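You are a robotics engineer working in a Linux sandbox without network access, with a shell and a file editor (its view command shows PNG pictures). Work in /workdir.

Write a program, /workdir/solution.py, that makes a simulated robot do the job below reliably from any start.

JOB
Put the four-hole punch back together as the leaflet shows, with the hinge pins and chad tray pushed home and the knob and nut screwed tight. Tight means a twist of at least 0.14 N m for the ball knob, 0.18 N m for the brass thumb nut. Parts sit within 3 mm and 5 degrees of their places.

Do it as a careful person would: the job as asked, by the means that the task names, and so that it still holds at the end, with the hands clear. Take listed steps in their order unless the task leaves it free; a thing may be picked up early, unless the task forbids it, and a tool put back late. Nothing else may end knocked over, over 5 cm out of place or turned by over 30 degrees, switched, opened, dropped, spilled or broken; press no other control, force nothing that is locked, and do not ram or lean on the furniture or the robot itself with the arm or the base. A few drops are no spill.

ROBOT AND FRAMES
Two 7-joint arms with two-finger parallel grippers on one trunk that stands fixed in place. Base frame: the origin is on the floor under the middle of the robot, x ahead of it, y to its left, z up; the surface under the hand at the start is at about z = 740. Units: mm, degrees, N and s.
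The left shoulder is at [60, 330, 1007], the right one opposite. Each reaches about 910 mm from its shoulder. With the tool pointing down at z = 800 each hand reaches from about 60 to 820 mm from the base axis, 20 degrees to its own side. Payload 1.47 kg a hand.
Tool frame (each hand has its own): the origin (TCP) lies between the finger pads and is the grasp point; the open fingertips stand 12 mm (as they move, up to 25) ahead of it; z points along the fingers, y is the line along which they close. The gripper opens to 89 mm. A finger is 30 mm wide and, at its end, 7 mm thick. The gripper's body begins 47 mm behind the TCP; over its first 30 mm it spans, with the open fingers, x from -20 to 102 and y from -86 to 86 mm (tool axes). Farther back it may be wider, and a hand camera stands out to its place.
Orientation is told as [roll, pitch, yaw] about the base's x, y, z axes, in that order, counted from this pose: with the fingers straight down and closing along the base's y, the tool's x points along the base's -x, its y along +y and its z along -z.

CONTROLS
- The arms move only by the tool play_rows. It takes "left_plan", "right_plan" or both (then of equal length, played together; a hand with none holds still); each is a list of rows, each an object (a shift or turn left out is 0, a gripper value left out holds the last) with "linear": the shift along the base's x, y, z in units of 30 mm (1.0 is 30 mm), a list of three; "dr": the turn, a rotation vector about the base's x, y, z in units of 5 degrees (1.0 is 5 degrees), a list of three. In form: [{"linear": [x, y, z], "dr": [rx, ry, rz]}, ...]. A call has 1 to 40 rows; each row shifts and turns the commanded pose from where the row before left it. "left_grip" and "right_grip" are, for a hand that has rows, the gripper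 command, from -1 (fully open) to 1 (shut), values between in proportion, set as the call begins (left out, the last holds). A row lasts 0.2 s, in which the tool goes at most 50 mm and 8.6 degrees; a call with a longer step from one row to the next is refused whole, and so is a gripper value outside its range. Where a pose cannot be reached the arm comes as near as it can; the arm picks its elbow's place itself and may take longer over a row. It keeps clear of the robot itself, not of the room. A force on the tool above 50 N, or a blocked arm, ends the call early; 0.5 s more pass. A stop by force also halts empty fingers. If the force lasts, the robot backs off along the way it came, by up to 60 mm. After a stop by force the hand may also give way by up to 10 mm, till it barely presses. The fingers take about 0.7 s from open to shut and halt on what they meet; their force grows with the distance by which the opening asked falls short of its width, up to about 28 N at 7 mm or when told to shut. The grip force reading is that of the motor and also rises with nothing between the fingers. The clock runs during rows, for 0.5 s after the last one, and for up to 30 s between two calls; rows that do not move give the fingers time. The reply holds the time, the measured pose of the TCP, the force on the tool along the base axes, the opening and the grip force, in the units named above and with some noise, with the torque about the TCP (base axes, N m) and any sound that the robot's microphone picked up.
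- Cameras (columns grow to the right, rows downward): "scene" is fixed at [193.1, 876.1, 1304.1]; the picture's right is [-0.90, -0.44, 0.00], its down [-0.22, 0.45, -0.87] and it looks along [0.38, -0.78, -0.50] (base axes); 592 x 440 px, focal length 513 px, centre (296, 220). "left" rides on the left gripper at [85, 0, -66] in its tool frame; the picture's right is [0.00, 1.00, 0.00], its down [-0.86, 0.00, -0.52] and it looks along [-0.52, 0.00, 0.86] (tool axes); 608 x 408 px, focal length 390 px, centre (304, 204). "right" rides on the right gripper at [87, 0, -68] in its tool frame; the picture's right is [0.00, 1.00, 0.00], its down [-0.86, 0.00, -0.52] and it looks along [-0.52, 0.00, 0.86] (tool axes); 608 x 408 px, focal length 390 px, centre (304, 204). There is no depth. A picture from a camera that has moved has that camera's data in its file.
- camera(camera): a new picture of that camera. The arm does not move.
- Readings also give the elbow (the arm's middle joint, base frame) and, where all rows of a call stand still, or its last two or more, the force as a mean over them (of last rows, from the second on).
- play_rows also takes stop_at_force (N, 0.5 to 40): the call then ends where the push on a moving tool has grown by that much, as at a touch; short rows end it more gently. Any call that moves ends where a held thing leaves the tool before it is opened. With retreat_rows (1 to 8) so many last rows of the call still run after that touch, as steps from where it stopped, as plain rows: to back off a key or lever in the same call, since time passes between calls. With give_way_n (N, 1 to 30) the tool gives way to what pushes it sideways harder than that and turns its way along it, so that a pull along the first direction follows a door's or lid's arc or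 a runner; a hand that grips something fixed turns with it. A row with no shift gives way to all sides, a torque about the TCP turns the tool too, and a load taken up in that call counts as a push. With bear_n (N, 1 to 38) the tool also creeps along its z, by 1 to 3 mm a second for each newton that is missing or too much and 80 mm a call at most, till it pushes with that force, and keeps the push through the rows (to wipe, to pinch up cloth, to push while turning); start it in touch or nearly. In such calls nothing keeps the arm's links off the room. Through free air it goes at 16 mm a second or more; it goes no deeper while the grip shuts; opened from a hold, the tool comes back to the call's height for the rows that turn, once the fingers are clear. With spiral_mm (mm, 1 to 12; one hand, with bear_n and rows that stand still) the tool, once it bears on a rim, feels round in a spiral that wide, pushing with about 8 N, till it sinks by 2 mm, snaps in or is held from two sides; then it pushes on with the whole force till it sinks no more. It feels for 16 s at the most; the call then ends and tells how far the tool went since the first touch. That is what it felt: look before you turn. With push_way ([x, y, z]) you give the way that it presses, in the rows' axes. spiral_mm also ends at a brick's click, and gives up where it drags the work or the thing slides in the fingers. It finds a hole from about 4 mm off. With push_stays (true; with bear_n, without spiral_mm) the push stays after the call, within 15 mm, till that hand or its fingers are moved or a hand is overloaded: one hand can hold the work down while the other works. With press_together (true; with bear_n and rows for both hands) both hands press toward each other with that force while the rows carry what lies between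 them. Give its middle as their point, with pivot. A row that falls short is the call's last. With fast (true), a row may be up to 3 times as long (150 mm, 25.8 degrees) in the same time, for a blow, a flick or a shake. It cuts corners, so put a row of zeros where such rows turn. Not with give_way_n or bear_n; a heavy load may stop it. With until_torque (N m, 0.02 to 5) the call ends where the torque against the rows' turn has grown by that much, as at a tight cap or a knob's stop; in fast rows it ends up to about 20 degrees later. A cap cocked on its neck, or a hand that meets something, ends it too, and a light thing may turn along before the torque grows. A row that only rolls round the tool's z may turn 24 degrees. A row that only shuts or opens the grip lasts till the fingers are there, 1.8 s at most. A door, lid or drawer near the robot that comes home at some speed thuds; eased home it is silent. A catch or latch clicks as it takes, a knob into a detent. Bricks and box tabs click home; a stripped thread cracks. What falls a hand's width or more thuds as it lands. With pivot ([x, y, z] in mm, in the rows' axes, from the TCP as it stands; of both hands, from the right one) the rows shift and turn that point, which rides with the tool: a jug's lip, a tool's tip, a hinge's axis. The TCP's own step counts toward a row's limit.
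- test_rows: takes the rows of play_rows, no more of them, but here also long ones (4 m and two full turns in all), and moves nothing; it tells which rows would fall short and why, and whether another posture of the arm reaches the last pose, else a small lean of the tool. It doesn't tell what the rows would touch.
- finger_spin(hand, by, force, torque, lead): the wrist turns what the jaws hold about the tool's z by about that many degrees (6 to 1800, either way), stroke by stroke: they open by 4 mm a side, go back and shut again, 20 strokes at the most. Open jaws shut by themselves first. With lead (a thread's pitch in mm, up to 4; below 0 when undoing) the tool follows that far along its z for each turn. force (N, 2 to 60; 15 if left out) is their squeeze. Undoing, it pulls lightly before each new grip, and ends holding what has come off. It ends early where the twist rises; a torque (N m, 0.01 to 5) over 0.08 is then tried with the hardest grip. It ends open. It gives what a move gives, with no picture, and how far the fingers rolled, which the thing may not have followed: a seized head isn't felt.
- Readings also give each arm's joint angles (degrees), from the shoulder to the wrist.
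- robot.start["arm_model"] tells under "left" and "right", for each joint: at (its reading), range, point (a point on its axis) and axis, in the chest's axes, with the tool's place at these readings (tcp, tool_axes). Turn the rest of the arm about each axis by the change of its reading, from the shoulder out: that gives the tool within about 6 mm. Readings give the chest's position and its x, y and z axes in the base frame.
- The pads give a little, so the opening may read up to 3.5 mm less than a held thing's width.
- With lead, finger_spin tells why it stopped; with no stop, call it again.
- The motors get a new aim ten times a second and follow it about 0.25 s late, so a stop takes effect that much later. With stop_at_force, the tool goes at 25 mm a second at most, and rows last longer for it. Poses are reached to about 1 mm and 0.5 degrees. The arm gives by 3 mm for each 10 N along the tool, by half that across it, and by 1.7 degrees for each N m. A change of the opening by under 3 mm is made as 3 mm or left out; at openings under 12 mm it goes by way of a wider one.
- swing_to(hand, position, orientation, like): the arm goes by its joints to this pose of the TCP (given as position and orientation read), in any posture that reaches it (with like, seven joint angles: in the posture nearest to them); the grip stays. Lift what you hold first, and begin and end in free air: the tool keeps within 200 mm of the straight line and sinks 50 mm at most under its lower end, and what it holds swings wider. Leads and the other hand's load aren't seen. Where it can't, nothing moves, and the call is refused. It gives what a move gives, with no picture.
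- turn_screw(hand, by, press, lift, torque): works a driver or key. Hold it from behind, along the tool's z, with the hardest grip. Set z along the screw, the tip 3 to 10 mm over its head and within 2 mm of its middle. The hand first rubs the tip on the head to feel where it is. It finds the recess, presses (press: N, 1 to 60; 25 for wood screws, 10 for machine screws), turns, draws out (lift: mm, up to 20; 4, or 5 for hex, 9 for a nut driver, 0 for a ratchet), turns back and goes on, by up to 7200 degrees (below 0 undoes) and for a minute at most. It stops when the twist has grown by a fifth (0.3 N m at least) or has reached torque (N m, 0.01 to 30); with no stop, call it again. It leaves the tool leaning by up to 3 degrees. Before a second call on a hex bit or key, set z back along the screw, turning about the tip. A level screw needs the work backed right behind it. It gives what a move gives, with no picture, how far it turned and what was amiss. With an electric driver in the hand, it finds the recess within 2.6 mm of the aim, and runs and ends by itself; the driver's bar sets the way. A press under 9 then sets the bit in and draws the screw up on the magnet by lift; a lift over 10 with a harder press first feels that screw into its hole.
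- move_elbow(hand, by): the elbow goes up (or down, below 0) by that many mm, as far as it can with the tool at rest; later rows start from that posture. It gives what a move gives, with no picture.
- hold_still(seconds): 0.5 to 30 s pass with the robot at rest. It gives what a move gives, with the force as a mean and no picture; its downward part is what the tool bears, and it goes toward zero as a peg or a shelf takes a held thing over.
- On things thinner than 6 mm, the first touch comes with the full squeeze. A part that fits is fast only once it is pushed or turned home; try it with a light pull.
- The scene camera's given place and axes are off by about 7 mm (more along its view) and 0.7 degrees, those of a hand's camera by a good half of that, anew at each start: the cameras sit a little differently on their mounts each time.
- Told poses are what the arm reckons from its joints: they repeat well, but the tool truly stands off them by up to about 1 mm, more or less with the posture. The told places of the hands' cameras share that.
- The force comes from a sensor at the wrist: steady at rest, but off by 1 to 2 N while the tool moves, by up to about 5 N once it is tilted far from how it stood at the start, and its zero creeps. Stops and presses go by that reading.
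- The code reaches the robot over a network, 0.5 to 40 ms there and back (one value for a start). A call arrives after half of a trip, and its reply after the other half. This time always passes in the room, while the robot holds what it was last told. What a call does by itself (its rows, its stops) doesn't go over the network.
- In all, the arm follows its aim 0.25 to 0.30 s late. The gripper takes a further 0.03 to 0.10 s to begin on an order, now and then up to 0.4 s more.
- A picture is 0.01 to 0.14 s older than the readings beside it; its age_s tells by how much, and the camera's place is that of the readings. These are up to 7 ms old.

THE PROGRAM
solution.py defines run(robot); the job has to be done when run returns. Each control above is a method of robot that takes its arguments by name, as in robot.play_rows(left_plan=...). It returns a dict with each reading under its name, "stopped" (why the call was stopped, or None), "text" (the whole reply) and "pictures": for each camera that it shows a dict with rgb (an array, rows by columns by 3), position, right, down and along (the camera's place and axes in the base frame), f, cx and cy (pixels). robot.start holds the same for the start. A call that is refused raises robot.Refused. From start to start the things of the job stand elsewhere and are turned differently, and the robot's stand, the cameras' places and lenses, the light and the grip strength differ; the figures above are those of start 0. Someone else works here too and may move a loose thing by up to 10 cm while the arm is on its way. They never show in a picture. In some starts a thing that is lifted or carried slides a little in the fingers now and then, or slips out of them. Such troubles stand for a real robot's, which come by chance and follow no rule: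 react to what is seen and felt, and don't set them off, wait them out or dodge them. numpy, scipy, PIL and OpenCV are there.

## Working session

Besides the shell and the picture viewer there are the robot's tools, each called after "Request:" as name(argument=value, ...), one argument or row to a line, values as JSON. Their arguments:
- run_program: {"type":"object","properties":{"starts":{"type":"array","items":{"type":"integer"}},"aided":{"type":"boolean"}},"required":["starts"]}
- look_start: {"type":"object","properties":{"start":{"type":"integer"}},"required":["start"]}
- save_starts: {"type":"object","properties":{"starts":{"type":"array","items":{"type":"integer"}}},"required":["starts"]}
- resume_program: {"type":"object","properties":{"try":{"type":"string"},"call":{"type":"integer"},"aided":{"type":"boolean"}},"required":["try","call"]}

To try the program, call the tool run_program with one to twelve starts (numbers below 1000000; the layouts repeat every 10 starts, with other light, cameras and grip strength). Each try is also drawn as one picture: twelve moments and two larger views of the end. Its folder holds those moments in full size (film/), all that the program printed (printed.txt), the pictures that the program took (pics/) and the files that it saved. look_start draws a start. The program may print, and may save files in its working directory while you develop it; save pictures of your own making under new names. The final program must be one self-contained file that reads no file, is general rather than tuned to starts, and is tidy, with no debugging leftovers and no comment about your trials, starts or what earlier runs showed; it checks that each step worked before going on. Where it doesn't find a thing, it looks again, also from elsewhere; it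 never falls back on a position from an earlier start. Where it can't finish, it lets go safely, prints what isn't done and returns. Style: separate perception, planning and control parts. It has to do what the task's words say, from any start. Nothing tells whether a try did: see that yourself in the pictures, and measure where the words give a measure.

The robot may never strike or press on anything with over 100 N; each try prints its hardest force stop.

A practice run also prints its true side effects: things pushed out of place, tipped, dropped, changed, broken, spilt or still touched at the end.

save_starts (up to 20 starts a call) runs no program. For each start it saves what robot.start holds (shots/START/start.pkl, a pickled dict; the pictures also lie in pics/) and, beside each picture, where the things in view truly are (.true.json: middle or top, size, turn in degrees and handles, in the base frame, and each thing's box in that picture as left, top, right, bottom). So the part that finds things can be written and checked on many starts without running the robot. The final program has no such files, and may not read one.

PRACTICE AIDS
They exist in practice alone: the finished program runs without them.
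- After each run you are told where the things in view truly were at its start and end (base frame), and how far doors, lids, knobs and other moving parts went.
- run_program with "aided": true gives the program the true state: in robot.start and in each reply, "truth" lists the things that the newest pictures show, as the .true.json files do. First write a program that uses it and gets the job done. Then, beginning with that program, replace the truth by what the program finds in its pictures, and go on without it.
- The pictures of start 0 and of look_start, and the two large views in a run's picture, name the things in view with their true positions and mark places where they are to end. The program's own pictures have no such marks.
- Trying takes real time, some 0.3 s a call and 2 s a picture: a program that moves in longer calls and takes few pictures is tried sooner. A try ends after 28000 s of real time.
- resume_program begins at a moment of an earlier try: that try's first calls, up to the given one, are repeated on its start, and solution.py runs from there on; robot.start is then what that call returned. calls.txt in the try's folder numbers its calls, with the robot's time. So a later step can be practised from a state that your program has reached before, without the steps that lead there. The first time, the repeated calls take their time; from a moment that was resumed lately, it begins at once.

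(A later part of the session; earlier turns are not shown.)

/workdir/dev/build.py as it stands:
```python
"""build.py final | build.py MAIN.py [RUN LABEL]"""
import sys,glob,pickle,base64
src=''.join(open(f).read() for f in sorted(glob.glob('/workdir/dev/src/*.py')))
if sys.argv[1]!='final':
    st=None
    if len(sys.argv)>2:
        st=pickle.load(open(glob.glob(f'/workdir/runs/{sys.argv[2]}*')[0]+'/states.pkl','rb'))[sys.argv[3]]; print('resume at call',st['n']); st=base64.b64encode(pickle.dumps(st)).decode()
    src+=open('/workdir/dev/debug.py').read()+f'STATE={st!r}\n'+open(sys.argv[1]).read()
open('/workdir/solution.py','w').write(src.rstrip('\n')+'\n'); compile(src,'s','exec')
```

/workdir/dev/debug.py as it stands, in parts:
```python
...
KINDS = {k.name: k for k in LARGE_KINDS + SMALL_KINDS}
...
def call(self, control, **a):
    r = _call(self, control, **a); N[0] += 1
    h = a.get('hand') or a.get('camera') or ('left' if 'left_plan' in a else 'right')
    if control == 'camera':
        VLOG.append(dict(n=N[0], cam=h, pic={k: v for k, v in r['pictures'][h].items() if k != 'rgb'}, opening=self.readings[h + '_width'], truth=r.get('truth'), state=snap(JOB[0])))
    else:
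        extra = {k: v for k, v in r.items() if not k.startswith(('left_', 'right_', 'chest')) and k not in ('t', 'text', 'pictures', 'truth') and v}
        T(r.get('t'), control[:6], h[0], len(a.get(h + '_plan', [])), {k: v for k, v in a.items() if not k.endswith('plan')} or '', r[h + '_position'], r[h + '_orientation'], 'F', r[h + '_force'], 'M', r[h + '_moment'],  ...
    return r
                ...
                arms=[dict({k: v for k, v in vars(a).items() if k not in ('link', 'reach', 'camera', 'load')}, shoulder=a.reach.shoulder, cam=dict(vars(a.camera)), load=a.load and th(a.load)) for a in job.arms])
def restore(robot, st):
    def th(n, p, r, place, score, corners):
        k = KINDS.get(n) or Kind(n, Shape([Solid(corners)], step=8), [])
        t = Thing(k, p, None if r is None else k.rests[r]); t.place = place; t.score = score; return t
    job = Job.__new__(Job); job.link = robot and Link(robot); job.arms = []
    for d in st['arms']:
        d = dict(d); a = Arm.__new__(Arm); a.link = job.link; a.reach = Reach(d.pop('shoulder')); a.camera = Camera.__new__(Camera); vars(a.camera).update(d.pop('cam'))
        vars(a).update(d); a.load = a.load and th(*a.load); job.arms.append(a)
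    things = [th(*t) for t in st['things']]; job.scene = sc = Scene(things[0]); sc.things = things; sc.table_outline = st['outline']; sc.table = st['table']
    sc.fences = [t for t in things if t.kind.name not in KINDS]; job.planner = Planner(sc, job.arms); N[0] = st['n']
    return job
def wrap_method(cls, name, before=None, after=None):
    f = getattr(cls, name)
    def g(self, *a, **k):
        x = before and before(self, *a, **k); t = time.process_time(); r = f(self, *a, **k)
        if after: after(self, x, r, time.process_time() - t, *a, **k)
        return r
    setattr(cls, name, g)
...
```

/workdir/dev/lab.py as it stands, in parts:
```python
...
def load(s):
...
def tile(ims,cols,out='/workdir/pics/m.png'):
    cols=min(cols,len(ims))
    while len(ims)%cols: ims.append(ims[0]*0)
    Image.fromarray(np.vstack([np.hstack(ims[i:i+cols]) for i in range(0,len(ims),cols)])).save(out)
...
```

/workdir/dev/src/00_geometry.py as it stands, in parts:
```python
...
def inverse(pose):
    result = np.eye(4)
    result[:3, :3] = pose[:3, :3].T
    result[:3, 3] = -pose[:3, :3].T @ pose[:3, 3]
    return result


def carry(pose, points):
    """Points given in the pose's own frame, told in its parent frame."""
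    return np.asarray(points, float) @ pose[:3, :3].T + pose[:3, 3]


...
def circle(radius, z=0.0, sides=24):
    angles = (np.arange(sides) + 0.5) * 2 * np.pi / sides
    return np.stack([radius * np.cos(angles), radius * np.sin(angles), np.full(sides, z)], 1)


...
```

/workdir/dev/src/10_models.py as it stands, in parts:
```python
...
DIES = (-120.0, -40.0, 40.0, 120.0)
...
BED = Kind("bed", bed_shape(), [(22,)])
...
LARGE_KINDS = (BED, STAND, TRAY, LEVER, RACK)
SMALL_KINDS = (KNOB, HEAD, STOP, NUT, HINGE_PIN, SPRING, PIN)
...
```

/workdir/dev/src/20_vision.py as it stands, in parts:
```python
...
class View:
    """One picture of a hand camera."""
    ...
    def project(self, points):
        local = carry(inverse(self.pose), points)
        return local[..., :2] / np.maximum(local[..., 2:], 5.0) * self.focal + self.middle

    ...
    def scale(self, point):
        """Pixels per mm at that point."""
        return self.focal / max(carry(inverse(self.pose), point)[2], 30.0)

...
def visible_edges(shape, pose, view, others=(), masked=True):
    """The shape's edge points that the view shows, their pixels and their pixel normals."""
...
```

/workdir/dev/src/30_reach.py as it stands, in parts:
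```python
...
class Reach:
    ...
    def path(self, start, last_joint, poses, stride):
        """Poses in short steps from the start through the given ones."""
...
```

```bash
cd /workdir
grep -A15 '= punch head 1' runs/009_start61/trace.txt | cut -c1-230; grep -E 'sight|settle' runs/009_start61/trace.txt; tail -5 runs/009_start61/trace.txt | cut -c1-230
```

```text
[38] ===== punch head 1
[38] transfer punch head [ 472.78 -478.41  755.22] 0.5s ('right', np.float64(5.0), array([   0.  ,  -10.  , -126.01]), array([  0.  , -10.  ,  -1.04]), array([ 6.63,  0.  , 29.9 ]))
[39] 67.8 play_r l 8  [330.1, 480.8, 1050.3] [-0.2, 0.1, 60.1] F [-0.5, -0.4, -0.5] M [0.08, -0.06, -0.01] w 88.8 0.0 j7 -133.6 el 1268.3 {"left joints allow a turn about the tool's z of": [110.0, -360.0]}
[40] 72.0 play_r r 18  [482.3, -466.4, 828.3] [0.2, -9.9, -126.0] F [0.1, 0.0, -0.4] M [-0.01, 0.02, -0.01] w 88.8 0.0 j7 -60.3 el 1286.9 {"right joints allow a turn about the tool's z of": [240.0, -120.0]}
[41] 73.1 play_r r 1 {'right_grip': 0.11210762331838564} [482.3, -466.4, 828.3] [0.2, -9.8, -126.0] F [0.2, -0.3, -0.3] M [0.03, 0.04, -0.02] w 39.2 0.1 j7 -60.3 el 1286.9 {"right joints allow a turn about the tool's z of": [240.0
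[42] settle punch head [ 0.36 -0.58  0.    0.    0.    0.11] 0.65
[43] 74.1 play_r r 2  [481.0, -466.2, 794.8] [0.0, -10.0, -126.0] F [0.3, 0.0, -0.2] M [0.0, 0.05, -0.01] w 39.2 0.0 j7 -59.6 el 1278.9 {"right joints allow a turn about the tool's z of": [280.0, -120.0]}
[44] 75.9 play_r r 6 {'stop_at_force': 5} [481.5, -466.5, 772.8] [0.0, -9.9, -126.0] F [0.3, 0.0, -0.2] M [-0.01, 0.05, -0.01] w 39.2 0.1 j7 -59.1 el 1272.0 {"right joints allow a turn about the tool's z of": [280.0, -150.0]}
[45] 76.8 play_r r 1 {'right_grip': 1.0} [481.4, -466.5, 772.8] [0.0, -9.9, -126.0] F [0.1, 0.0, -0.4] M [0.0, 0.03, 0.0] w 24.0 27.9 j7 -59.2 el 1272.0 {"right joints allow a turn about the tool's z of": [280.0, -150.0]}
[46] 78.0 play_r r 3  [481.3, -466.8, 802.6] [0.0, -9.9, -126.0] F [0.1, -0.2, -2.0] M [0.04, 0.0, -0.01] w 24.0 28.0 j7 -59.8 el 1281.1 {"right joints allow a turn about the tool's z of": [280.0, -120.0]}
[47] 83.5 play_r r 24  [535.7, -195.9, 823.6] [0.2, -9.9, -1.0] F [0.1, -0.4, -1.8] M [0.05, 0.05, 0.01] w 24.0 27.9 j7 -156.0 el 1282.9 {"right joints allow a turn about the tool's z of": [360.0, -20.0]}
[48] sight bed [ 0.4  -0.04  0.23  0.    0.   -0.04] held [ 0.2  -0.01 -0.  ] [ 0.   -0.01 -0.01]
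[49] 84.7 play_r r 3  [536.0, -195.7, 819.0] [0.2, -9.9, -1.0] F [0.0, -0.4, -1.7] M [0.06, 0.03, 0.01] w 24.0 28.4 j7 -155.8 el 1281.0 {"right joints allow a turn about the tool's z of": [360.0, -20.0]}
[50] 86.7 play_r r 20 {'stop_at_force': 4} [536.1, -195.4, 813.6] [0.2, -9.9, -1.0] F [-0.1, -0.4, -1.8] M [0.04, 0.02, 0.01] w 24.0 28.3 j7 -155.5 el 1279.9 {'stopped': "stopped in row 8 (right hand): the force on the tool change
[52] 87.7 play_r r 1 {'right_grip': 0.2825112107623319} [536.3, -195.4, 814.9] [-0.1, -10.2, -1.0] F [-0.2, -0.3, 0.0] M [0.03, -0.02, 0.01] w 31.6 0.1 j7 -154.6 el 1279.9 {"right joints allow a turn about the tool's z of": [360.0
[53] 89.2 play_r r 5  [536.1, -196.0, 854.7] [-0.2, -10.2, -1.0] F [-0.2, -0.3, -0.2] M [0.04, -0.02, 0.01] w 31.6 0.0 j7 -156.5 el 1290.1 {"right joints allow a turn about the tool's z of": [340.0, -20.0]}
[42] settle punch head [ 0.36 -0.58  0.    0.    0.    0.11] 0.65
[48] sight bed [ 0.4  -0.04  0.23  0.    0.   -0.04] held [ 0.2  -0.01 -0.  ] [ 0.   -0.01 -0.01]
[57] settle punch head [ 0.19 -0.35  0.    0.    0.    0.15] 0.7
[63] sight bed [ 0.08  0.   -0.11  0.    0.    0.06] held [ 0.11 -0.04 -0.  ] [-0.   -0.    0.01]
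[72] settle punch head [ 0.38 -0.23  0.    0.    0.   -0.52] 0.69
[78] sight bed [ 0.05 -0.41  0.09  0.    0.   -0.03] held [ 0.04 -0.03 -0.  ] [ 0.01 -0.02 -0.02]
[88] settle punch head [ 0.82 -0.01  0.    0.    0.   -0.12] 0.65
[95] sight bed [ 0.2   0.05 -0.03  0.    0.   -0.02] held [0.2  0.04 0.  ] [ 0.    0.02 -0.02]
[105] settle return spring [ 0.1  -0.58  0.    0.    0.    2.45] 0.64
[111] sight bed [-0.43 -0.19 -1.87  0.    0.    0.22] held [ 1.13 -0.22  0.  ] [-0. -0.  0.]
[120] settle return spring [ 0.47 -0.73  0.    0.    0.    8.65] 0.67
[126] sight bed [-1.2   0.07  0.98  0.    0.   -0.13] held [-0.1  -0.22  0.  ] [ 0. -0.  0.]
[135] settle return spring [0.4  0.   0.   0.   0.   3.34] 0.61
[141] sight bed [ 0.5   0.18  0.47  0.    0.   -0.03] held [ 0.21 -0.5   0.  ] [-0. -0. -0.]
[150] settle return spring [ 0.58 -1.02  0.    0.    0.   -8.14] 0.67
[156] sight bed [ 0.15 -0.2   0.31  0.    0.   -0.02] held [-0.22 -0.26  0.  ] [-0. -0. -0.]
[165] settle punch pin [-0.56  0.58  0.    0.    0.   -1.  ] 0.42
[171] sight bed [-0.76  0.24 -0.23  0.    0.    0.07] held [-0.64 -0.52  0.  ] [-0.01 -0.01  0.  ]
[180] settle punch pin [-0.61  0.38  0.    0.    0.    0.08] 0.45
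[186] sight bed [ 0.32 -0.12  0.14  0.    0.   -0.06] held [-0.3   0.34 -0.  ] [-0.05 -0.02  0.  ]
[195] settle punch pin [-0.58 -0.72  0.    0.    0.    2.6 ] 0.38
[201] sight bed [ 0.3  -0.29 -0.05  0.    0.   -0.  ] held [0.82 0.04 0.  ] [-0.02 -0.03  0.  ]
[210] settle punch pin [ 0.73 -0.79  0.    0.    0.    2.08] 0.51
[216] sight bed [ 0.32 -0.16  0.11  0.    0.    0.01] held [-0.3   0.48 -0.  ] [-0.04 -0.01 -0.  ]
[225] settle lever plate [-0.35  1.45  0.    0.    0.    0.09] 0.79
[224] 359.0 play_r l 1 {'left_grip': 0.4170403587443946} [387.7, 228.8, 893.2] [0.1, 0.3, 91.1] F [-0.1, 0.3, -0.3] M [-0.04, 0.0, 0.01] w 25.6 0.0 j7 -76.8 el 1299.9 {"left joints allow a turn about the tool's z of": [110.0, -290
[225] settle lever plate [-0.35  1.45  0.    0.    0.    0.09] 0.79
[226] 360.4 play_r l 4  [387.2, 230.6, 795.3] [0.0, -0.1, 91.6] F [-0.6, 0.1, -0.4] M [0.0, -0.09, 0.01] w 25.6 0.1 j7 -73.0 el 1303.1 {"left joints allow a turn about the tool's z of": [100.0, -250.0]}
[227] 362.4 play_r l 6 {'stop_at_force': 5} [387.4, 230.0, 772.6] [0.1, -0.1, 91.1] F [-0.5, 0.1, -0.2] M [-0.01, -0.06, 0.0] w 25.6 0.1 j7 -71.5 el 1300.1 {"left joints allow a turn about the tool's z of": [100.0, -240.0]}
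[228] 363.3 play_r l 1 {'left_grip': 1.0} [387.2, 230.1, 772.5] [0.1, -0.1, 91.0] F [-1.0, 0.0, 0.1] M [-0.07, -0.04, -0.06] w 12.0 28.2 j7 -71.7 el 1300.1 {"left joints allow a turn about the tool's z of": [100.0, -240.0]}
```

```bash
cd /workdir/dev; cat >> lab.py <<'EOF'
_src=open('/workdir/dev/debug.py').read(); N=[0]; KINDS={k.name:k for k in LARGE_KINDS+SMALL_KINDS}
exec(_src[_src.index('def restore'):_src.index('def wrap_method')]); exec(_src[_src.index('def six'):_src.index('KINDS =')])
class Run:
    """Run('009').at(n) -> (view, job before the picture); after(n) -> job at the next picture"""
    def __init__(s,name): s.dir=glob.glob(f'/workdir/runs/{name}*')[0]; s.L={l['n']:l for l in pickle.load(open(s.dir+'/views.pkl','rb'))}; s.ns=sorted(s.L)
    def job(s,n): return restore(None,s.L[n]['state'])
    def after(s,n): return s.job(s.ns[min(s.ns.index(n)+1,len(s.ns)-1)])
    def view(s,n,job=None):
        l=s.L[n]; job=job or s.job(s.ns[-1]); a=[a for a in job.arms if a.name==l['cam']][0]
        if not hasattr(s,'files'): s.files=sorted([f for f in glob.glob(s.dir+'/pics/*.png') if not os.path.basename(f).startswith('000')],key=lambda f:int(os.path.basename(f).split('_')[0]))
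        v=View(dict(l['pic'],rgb=np.array(Image.open(s.files[s.ns.index(n)]).convert('RGB'))),a.camera,l['opening']); v.arm=a; v.truth=l['truth']; v.n=n; return v
    def at(s,n): j=s.job(n); return s.view(n,j),j
def crop(v,point,half,size=300,items=(),gam=.75):
    c=v.project(point); s=size/(2*half*v.scale(point)); M=np.array([[-s,0,size/2+s*c[0]],[0,-s,size/2+s*c[1]]])
    im=cv2.warpAffine((255*(v.rgb/255.)**gam).astype(np.uint8),M,(size,size),flags=cv2.INTER_CUBIC)
    for k,(sh,p,*o) in enumerate(items):
        for q in visible_edges(sh,p,v,*o)[1]@M[:,:2].T+M[:,2]: cv2.circle(im,(int(q[0]*8),int(q[1]*8)),4,[(0,255,0),(255,0,0),(0,255,255)][k%3],-1,cv2.LINE_AA,3)
    cv2.putText(im,str(getattr(v,'n','')),(2,12),0,.4,(255,255,0)); return im
EOF
cat > t2.py <<'EOF'
exec(open('/workdir/dev/lab.py').read())
R=Run('009'); ims=[]; ns=[n for n in R.ns[18:] if any(a['load'] for a in R.L[n]['state']['arms'])]
for n in ns[0:4]+ns[6:8]+ns[10:12]+ns[18:20]:
    v,j=R.at(n); j2=R.after(n); a=[a for a in j2.arms if a.name==v.arm.name][0]; ld=v.arm.load; P=v.tool@a.held
    ims.append(crop(v,carry(v.tool,(0,0,40)),36,320,[(ld.shape,P),(BED.shape,j2.scene.bed.pose)]))
tile(ims,5)
EOF
python t2.py
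```

```text
(no output)
```

View /workdir/pics/m.png

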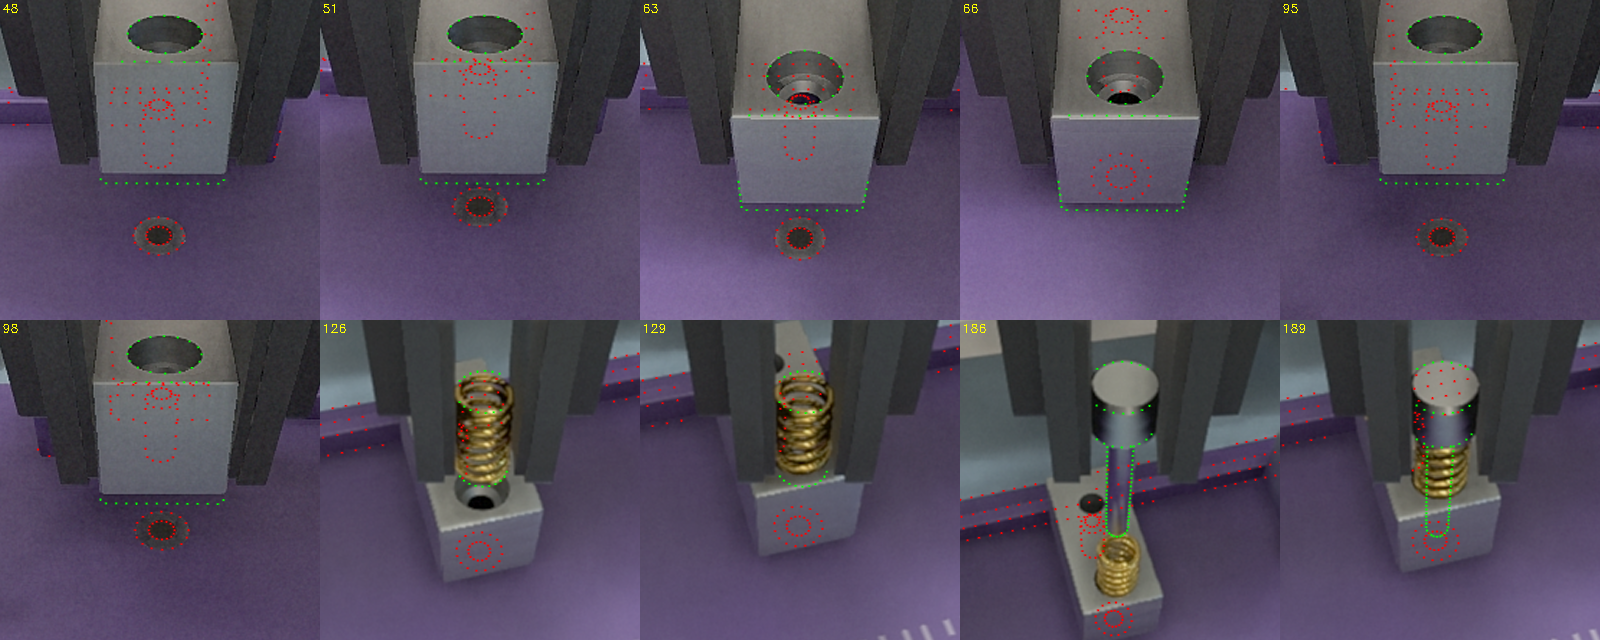

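```bash
cd /workdir; sed -i "s/if not k.startswith(('left_', 'right_', 'chest'))/if not k.startswith(('left_', 'right_', 'chest', 'left joints', 'right joints'))/" dev/debug.py; grep -E 'stopped' runs/009_start61/trace.txt | sed 's/, "[a-z]* joints allow.*//' | cut -c1-400 | head -8; cd dev; cat > t2.py <<'EOF'
exec(open('/workdir/dev/lab.py').read())
R=Run('009'); ims=[]; print(R.ns[18:])
for n,y in zip((54,69,84,101,117,132,147,162,192,222),DIES*2+DIES[1::2]):
    v,j=R.at(n); b=j.scene.bed.pose
    ims.append(crop(v,carry(b,(8,y,50)),40,320,[(t.shape,t.pose) for t in j.scene.things if t.place is not None]))
    print(n,[(t['name'][-4:],carry(inverse(b),t['centre']).round(1).tolist(),t['yaw']) for t in v.truth if t['name']!='punch bed' and np.linalg.norm(carry(inverse(b),t['centre'])[:2]-[0,y])<30])
tile(ims,5)
EOF
python t2.py
```

```text
[50] 86.7 play_r r 20 {'stop_at_force': 4} [536.1, -195.4, 813.6] [0.2, -9.9, -1.0] F [-0.1, -0.4, -1.8] M [0.04, 0.02, 0.01] w 24.0 28.3 j7 -155.5 el 1279.9 {'stopped': "stopped in row 8 (right hand): the force on the tool changed by as much as was asked; the commanded pose now lies on the row's line, as far along as the tool got"
[80] 130.7 play_r r 20 {'stop_at_force': 4} [548.0, -35.8, 800.2] [0.1, 0.2, -1.1] F [0.4, -0.1, 0.0] M [-0.03, 0.05, 0.0] w 24.0 27.6 j7 -121.7 el 1192.1 {'stopped': "stopped in row 20 (right hand): the force on the tool changed by as much as was asked; the commanded pose now lies on the row's line, as far along as the tool got"
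[97] 163.9 play_r r 20 {'stop_at_force': 4} [540.8, 44.9, 814.8] [-0.1, -10.0, -1.3] F [-0.6, -1.1, -0.4] M [0.0, 0.06, -0.02] w 24.0 27.8 j7 -110.6 el 1202.0 {'stopped': "stopped in row 7 (right hand): the force on the tool changed by as much as was asked; the commanded pose now lies on the row's line, as far along as the tool got"
[113] 191.8 play_r l 8 {'stop_at_force': 4} [535.4, -196.7, 829.4] [-0.1, 0.0, -15.9] F [-0.4, -0.2, -0.1] M [0.03, -0.07, 0.0] w 12.0 28.1 j7 -146.9 el 1099.1 {'stopped': "stopped in row 5 (left hand): the force on the tool changed by as much as was asked; the commanded pose now lies on the row's line, as far along as the tool got"
[143] 234.6 play_r l 8 {'stop_at_force': 4} [537.8, -35.5, 824.2] [-0.2, 0.1, -15.7] F [-0.5, 0.2, 0.0] M [-0.02, -0.08, 0.0] w 11.6 28.2 j7 -158.0 el 1220.0 {'stopped': "stopped in row 8 (left hand): the force on the tool changed by as much as was asked; the commanded pose now lies on the row's line, as far along as the tool got"
[158] 256.1 play_r l 8 {'stop_at_force': 4} [539.3, 44.1, 829.0] [0.0, -0.2, -1.3] F [-0.4, -0.1, 0.2] M [0.02, -0.05, 0.0] w 12.0 27.5 j7 -145.9 el 1247.2 {'stopped': "stopped in row 7 (left hand): the force on the tool changed by as much as was asked; the commanded pose now lies on the row's line, as far along as the tool got"
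[173] 276.0 play_r l 38 {'stop_at_force': 4} [530.0, -195.0, 862.3] [-0.4, -10.2, -15.9] F [0.5, -1.6, 1.3] M [-0.03, -0.13, 0.01] w 14.0 28.4 j7 -136.0 el 1165.1 {'stopped': "stopped in row 16 (left hand): the force on the tool changed by as much as was asked; the commanded pose now lies on the row's line, as far along as the tool got"
[188] 301.3 play_r l 38 {'stop_at_force': 4} [534.5, -116.1, 833.4] [-0.1, 0.2, -15.8] F [-0.7, 0.0, -0.4] M [-0.02, -0.1, 0.0] w 14.0 27.8 j7 -144.4 el 1178.0 {'stopped': "stopped in row 38 (left hand): the force on the tool changed by as much as was asked; the commanded pose now lies on the row's line, as far along as the tool got"
[42, 48, 51, 54, 57, 63, 66, 69, 72, 78, 81, 84, 88, 95, 98, 101, 105, 111, 114, 117, 120, 126, 129, 132, 135, 141, 144, 147, 150, 156, 159, 162, 165, 171, 174, 177, 180, 186, 189, 192, 195, 201, 204, 207, 210, 216, 219, 222, 225]
54 [('head', [15.8, -119.4, 38.5], -94.0)]
69 [('head', [16.2, -40.4, 38.6], -91.0)]
84 [('head', [16.7, 40.1, 38.5], -91.0)]
101 [('head', [16.0, 119.0, 38.5], -88.0)]
117 [('ring', [-3.7, -114.2, 60.4], -139.0), ('head', [15.4, -118.9, 40.4], -94.0)]
132 [('head', [17.5, -39.9, 39.4], -91.0), ('ring', [0.5, -40.2, 58.4], -176.0)]
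147 [('head', [17.6, 39.9, 39.0], -91.0), ('ring', [1.6, 40.7, 58.0], -125.0)]
162 [('head', [17.0, 119.1, 38.6], -88.0), ('ring', [1.0, 118.9, 57.6], -5.0)]
192 [(' pin', [0.3, -40.3, 54.7], -179.0), ('head', [17.3, -40.0, 38.7], -91.0), ('ring', [0.3, -40.3, 57.7], -176.0)]
222 [('head', [16.9, 120.5, 38.7], -89.0), (' pin', [0.9, 119.2, 54.7], -124.0), ('ring', [0.9, 120.2, 57.7], -7.0)]
```

View /workdir/pics/m.png

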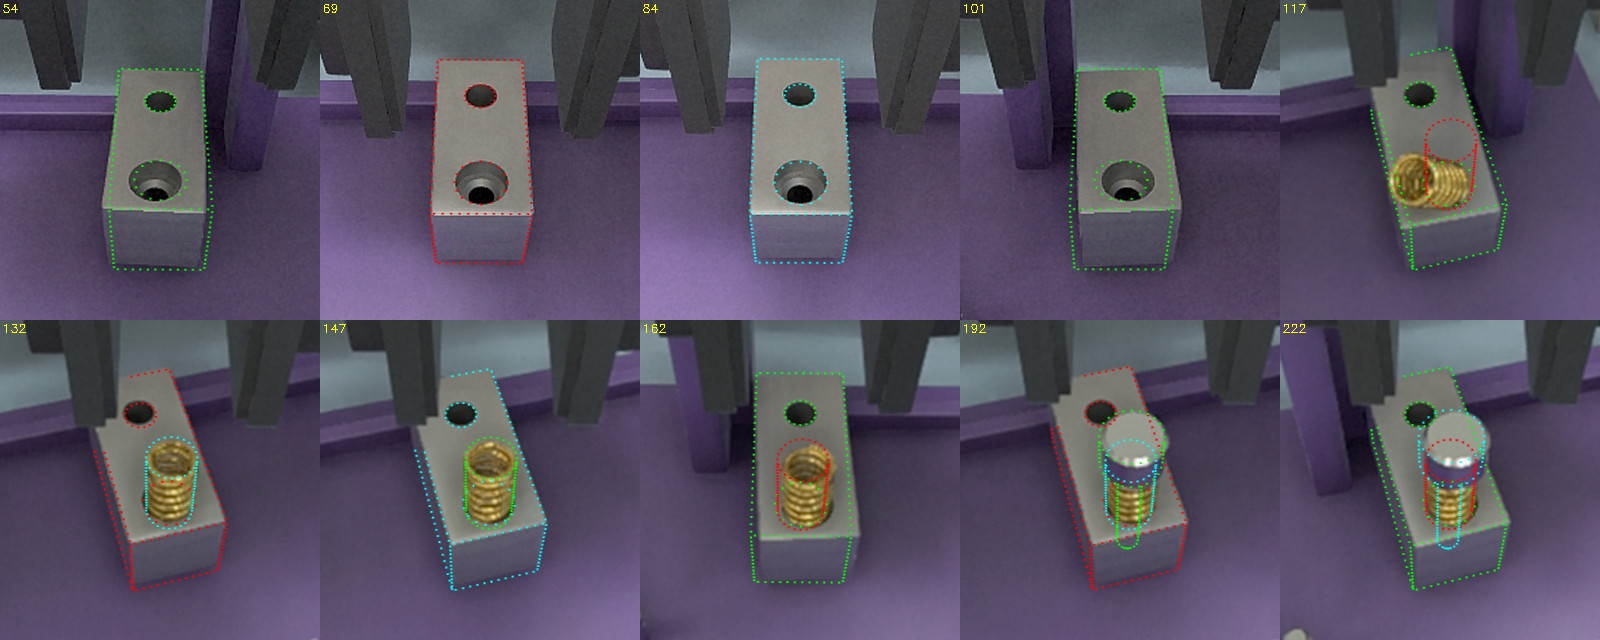

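```bash
cd /workdir; wc -l dev/src/* dev/*.py
```

```text
  182 dev/src/00_geometry.py
  238 dev/src/10_models.py
  293 dev/src/20_vision.py
  218 dev/src/25_scene.py
   73 dev/src/30_reach.py
  147 dev/src/35_plan.py
  107 dev/src/40_arm.py
  138 dev/src/50_job.py
   33 dev/base0.py
    9 dev/build.py
   32 dev/cal0.py
   35 dev/collect.py
   57 dev/debug.py
   50 dev/dims.py
   28 dev/dims1.py
   83 dev/lab.py
    4 dev/m1.py
   20 dev/mont.py
   29 dev/rect.py
   14 dev/t1.py
    7 dev/t2.py
   35 dev/t3.py
   11 dev/t4.py
   25 dev/t5.py
   18 dev/t6.py
    8 dev/t7.py
   17 dev/t8.py
    8 dev/t9.py
 1919 total
```

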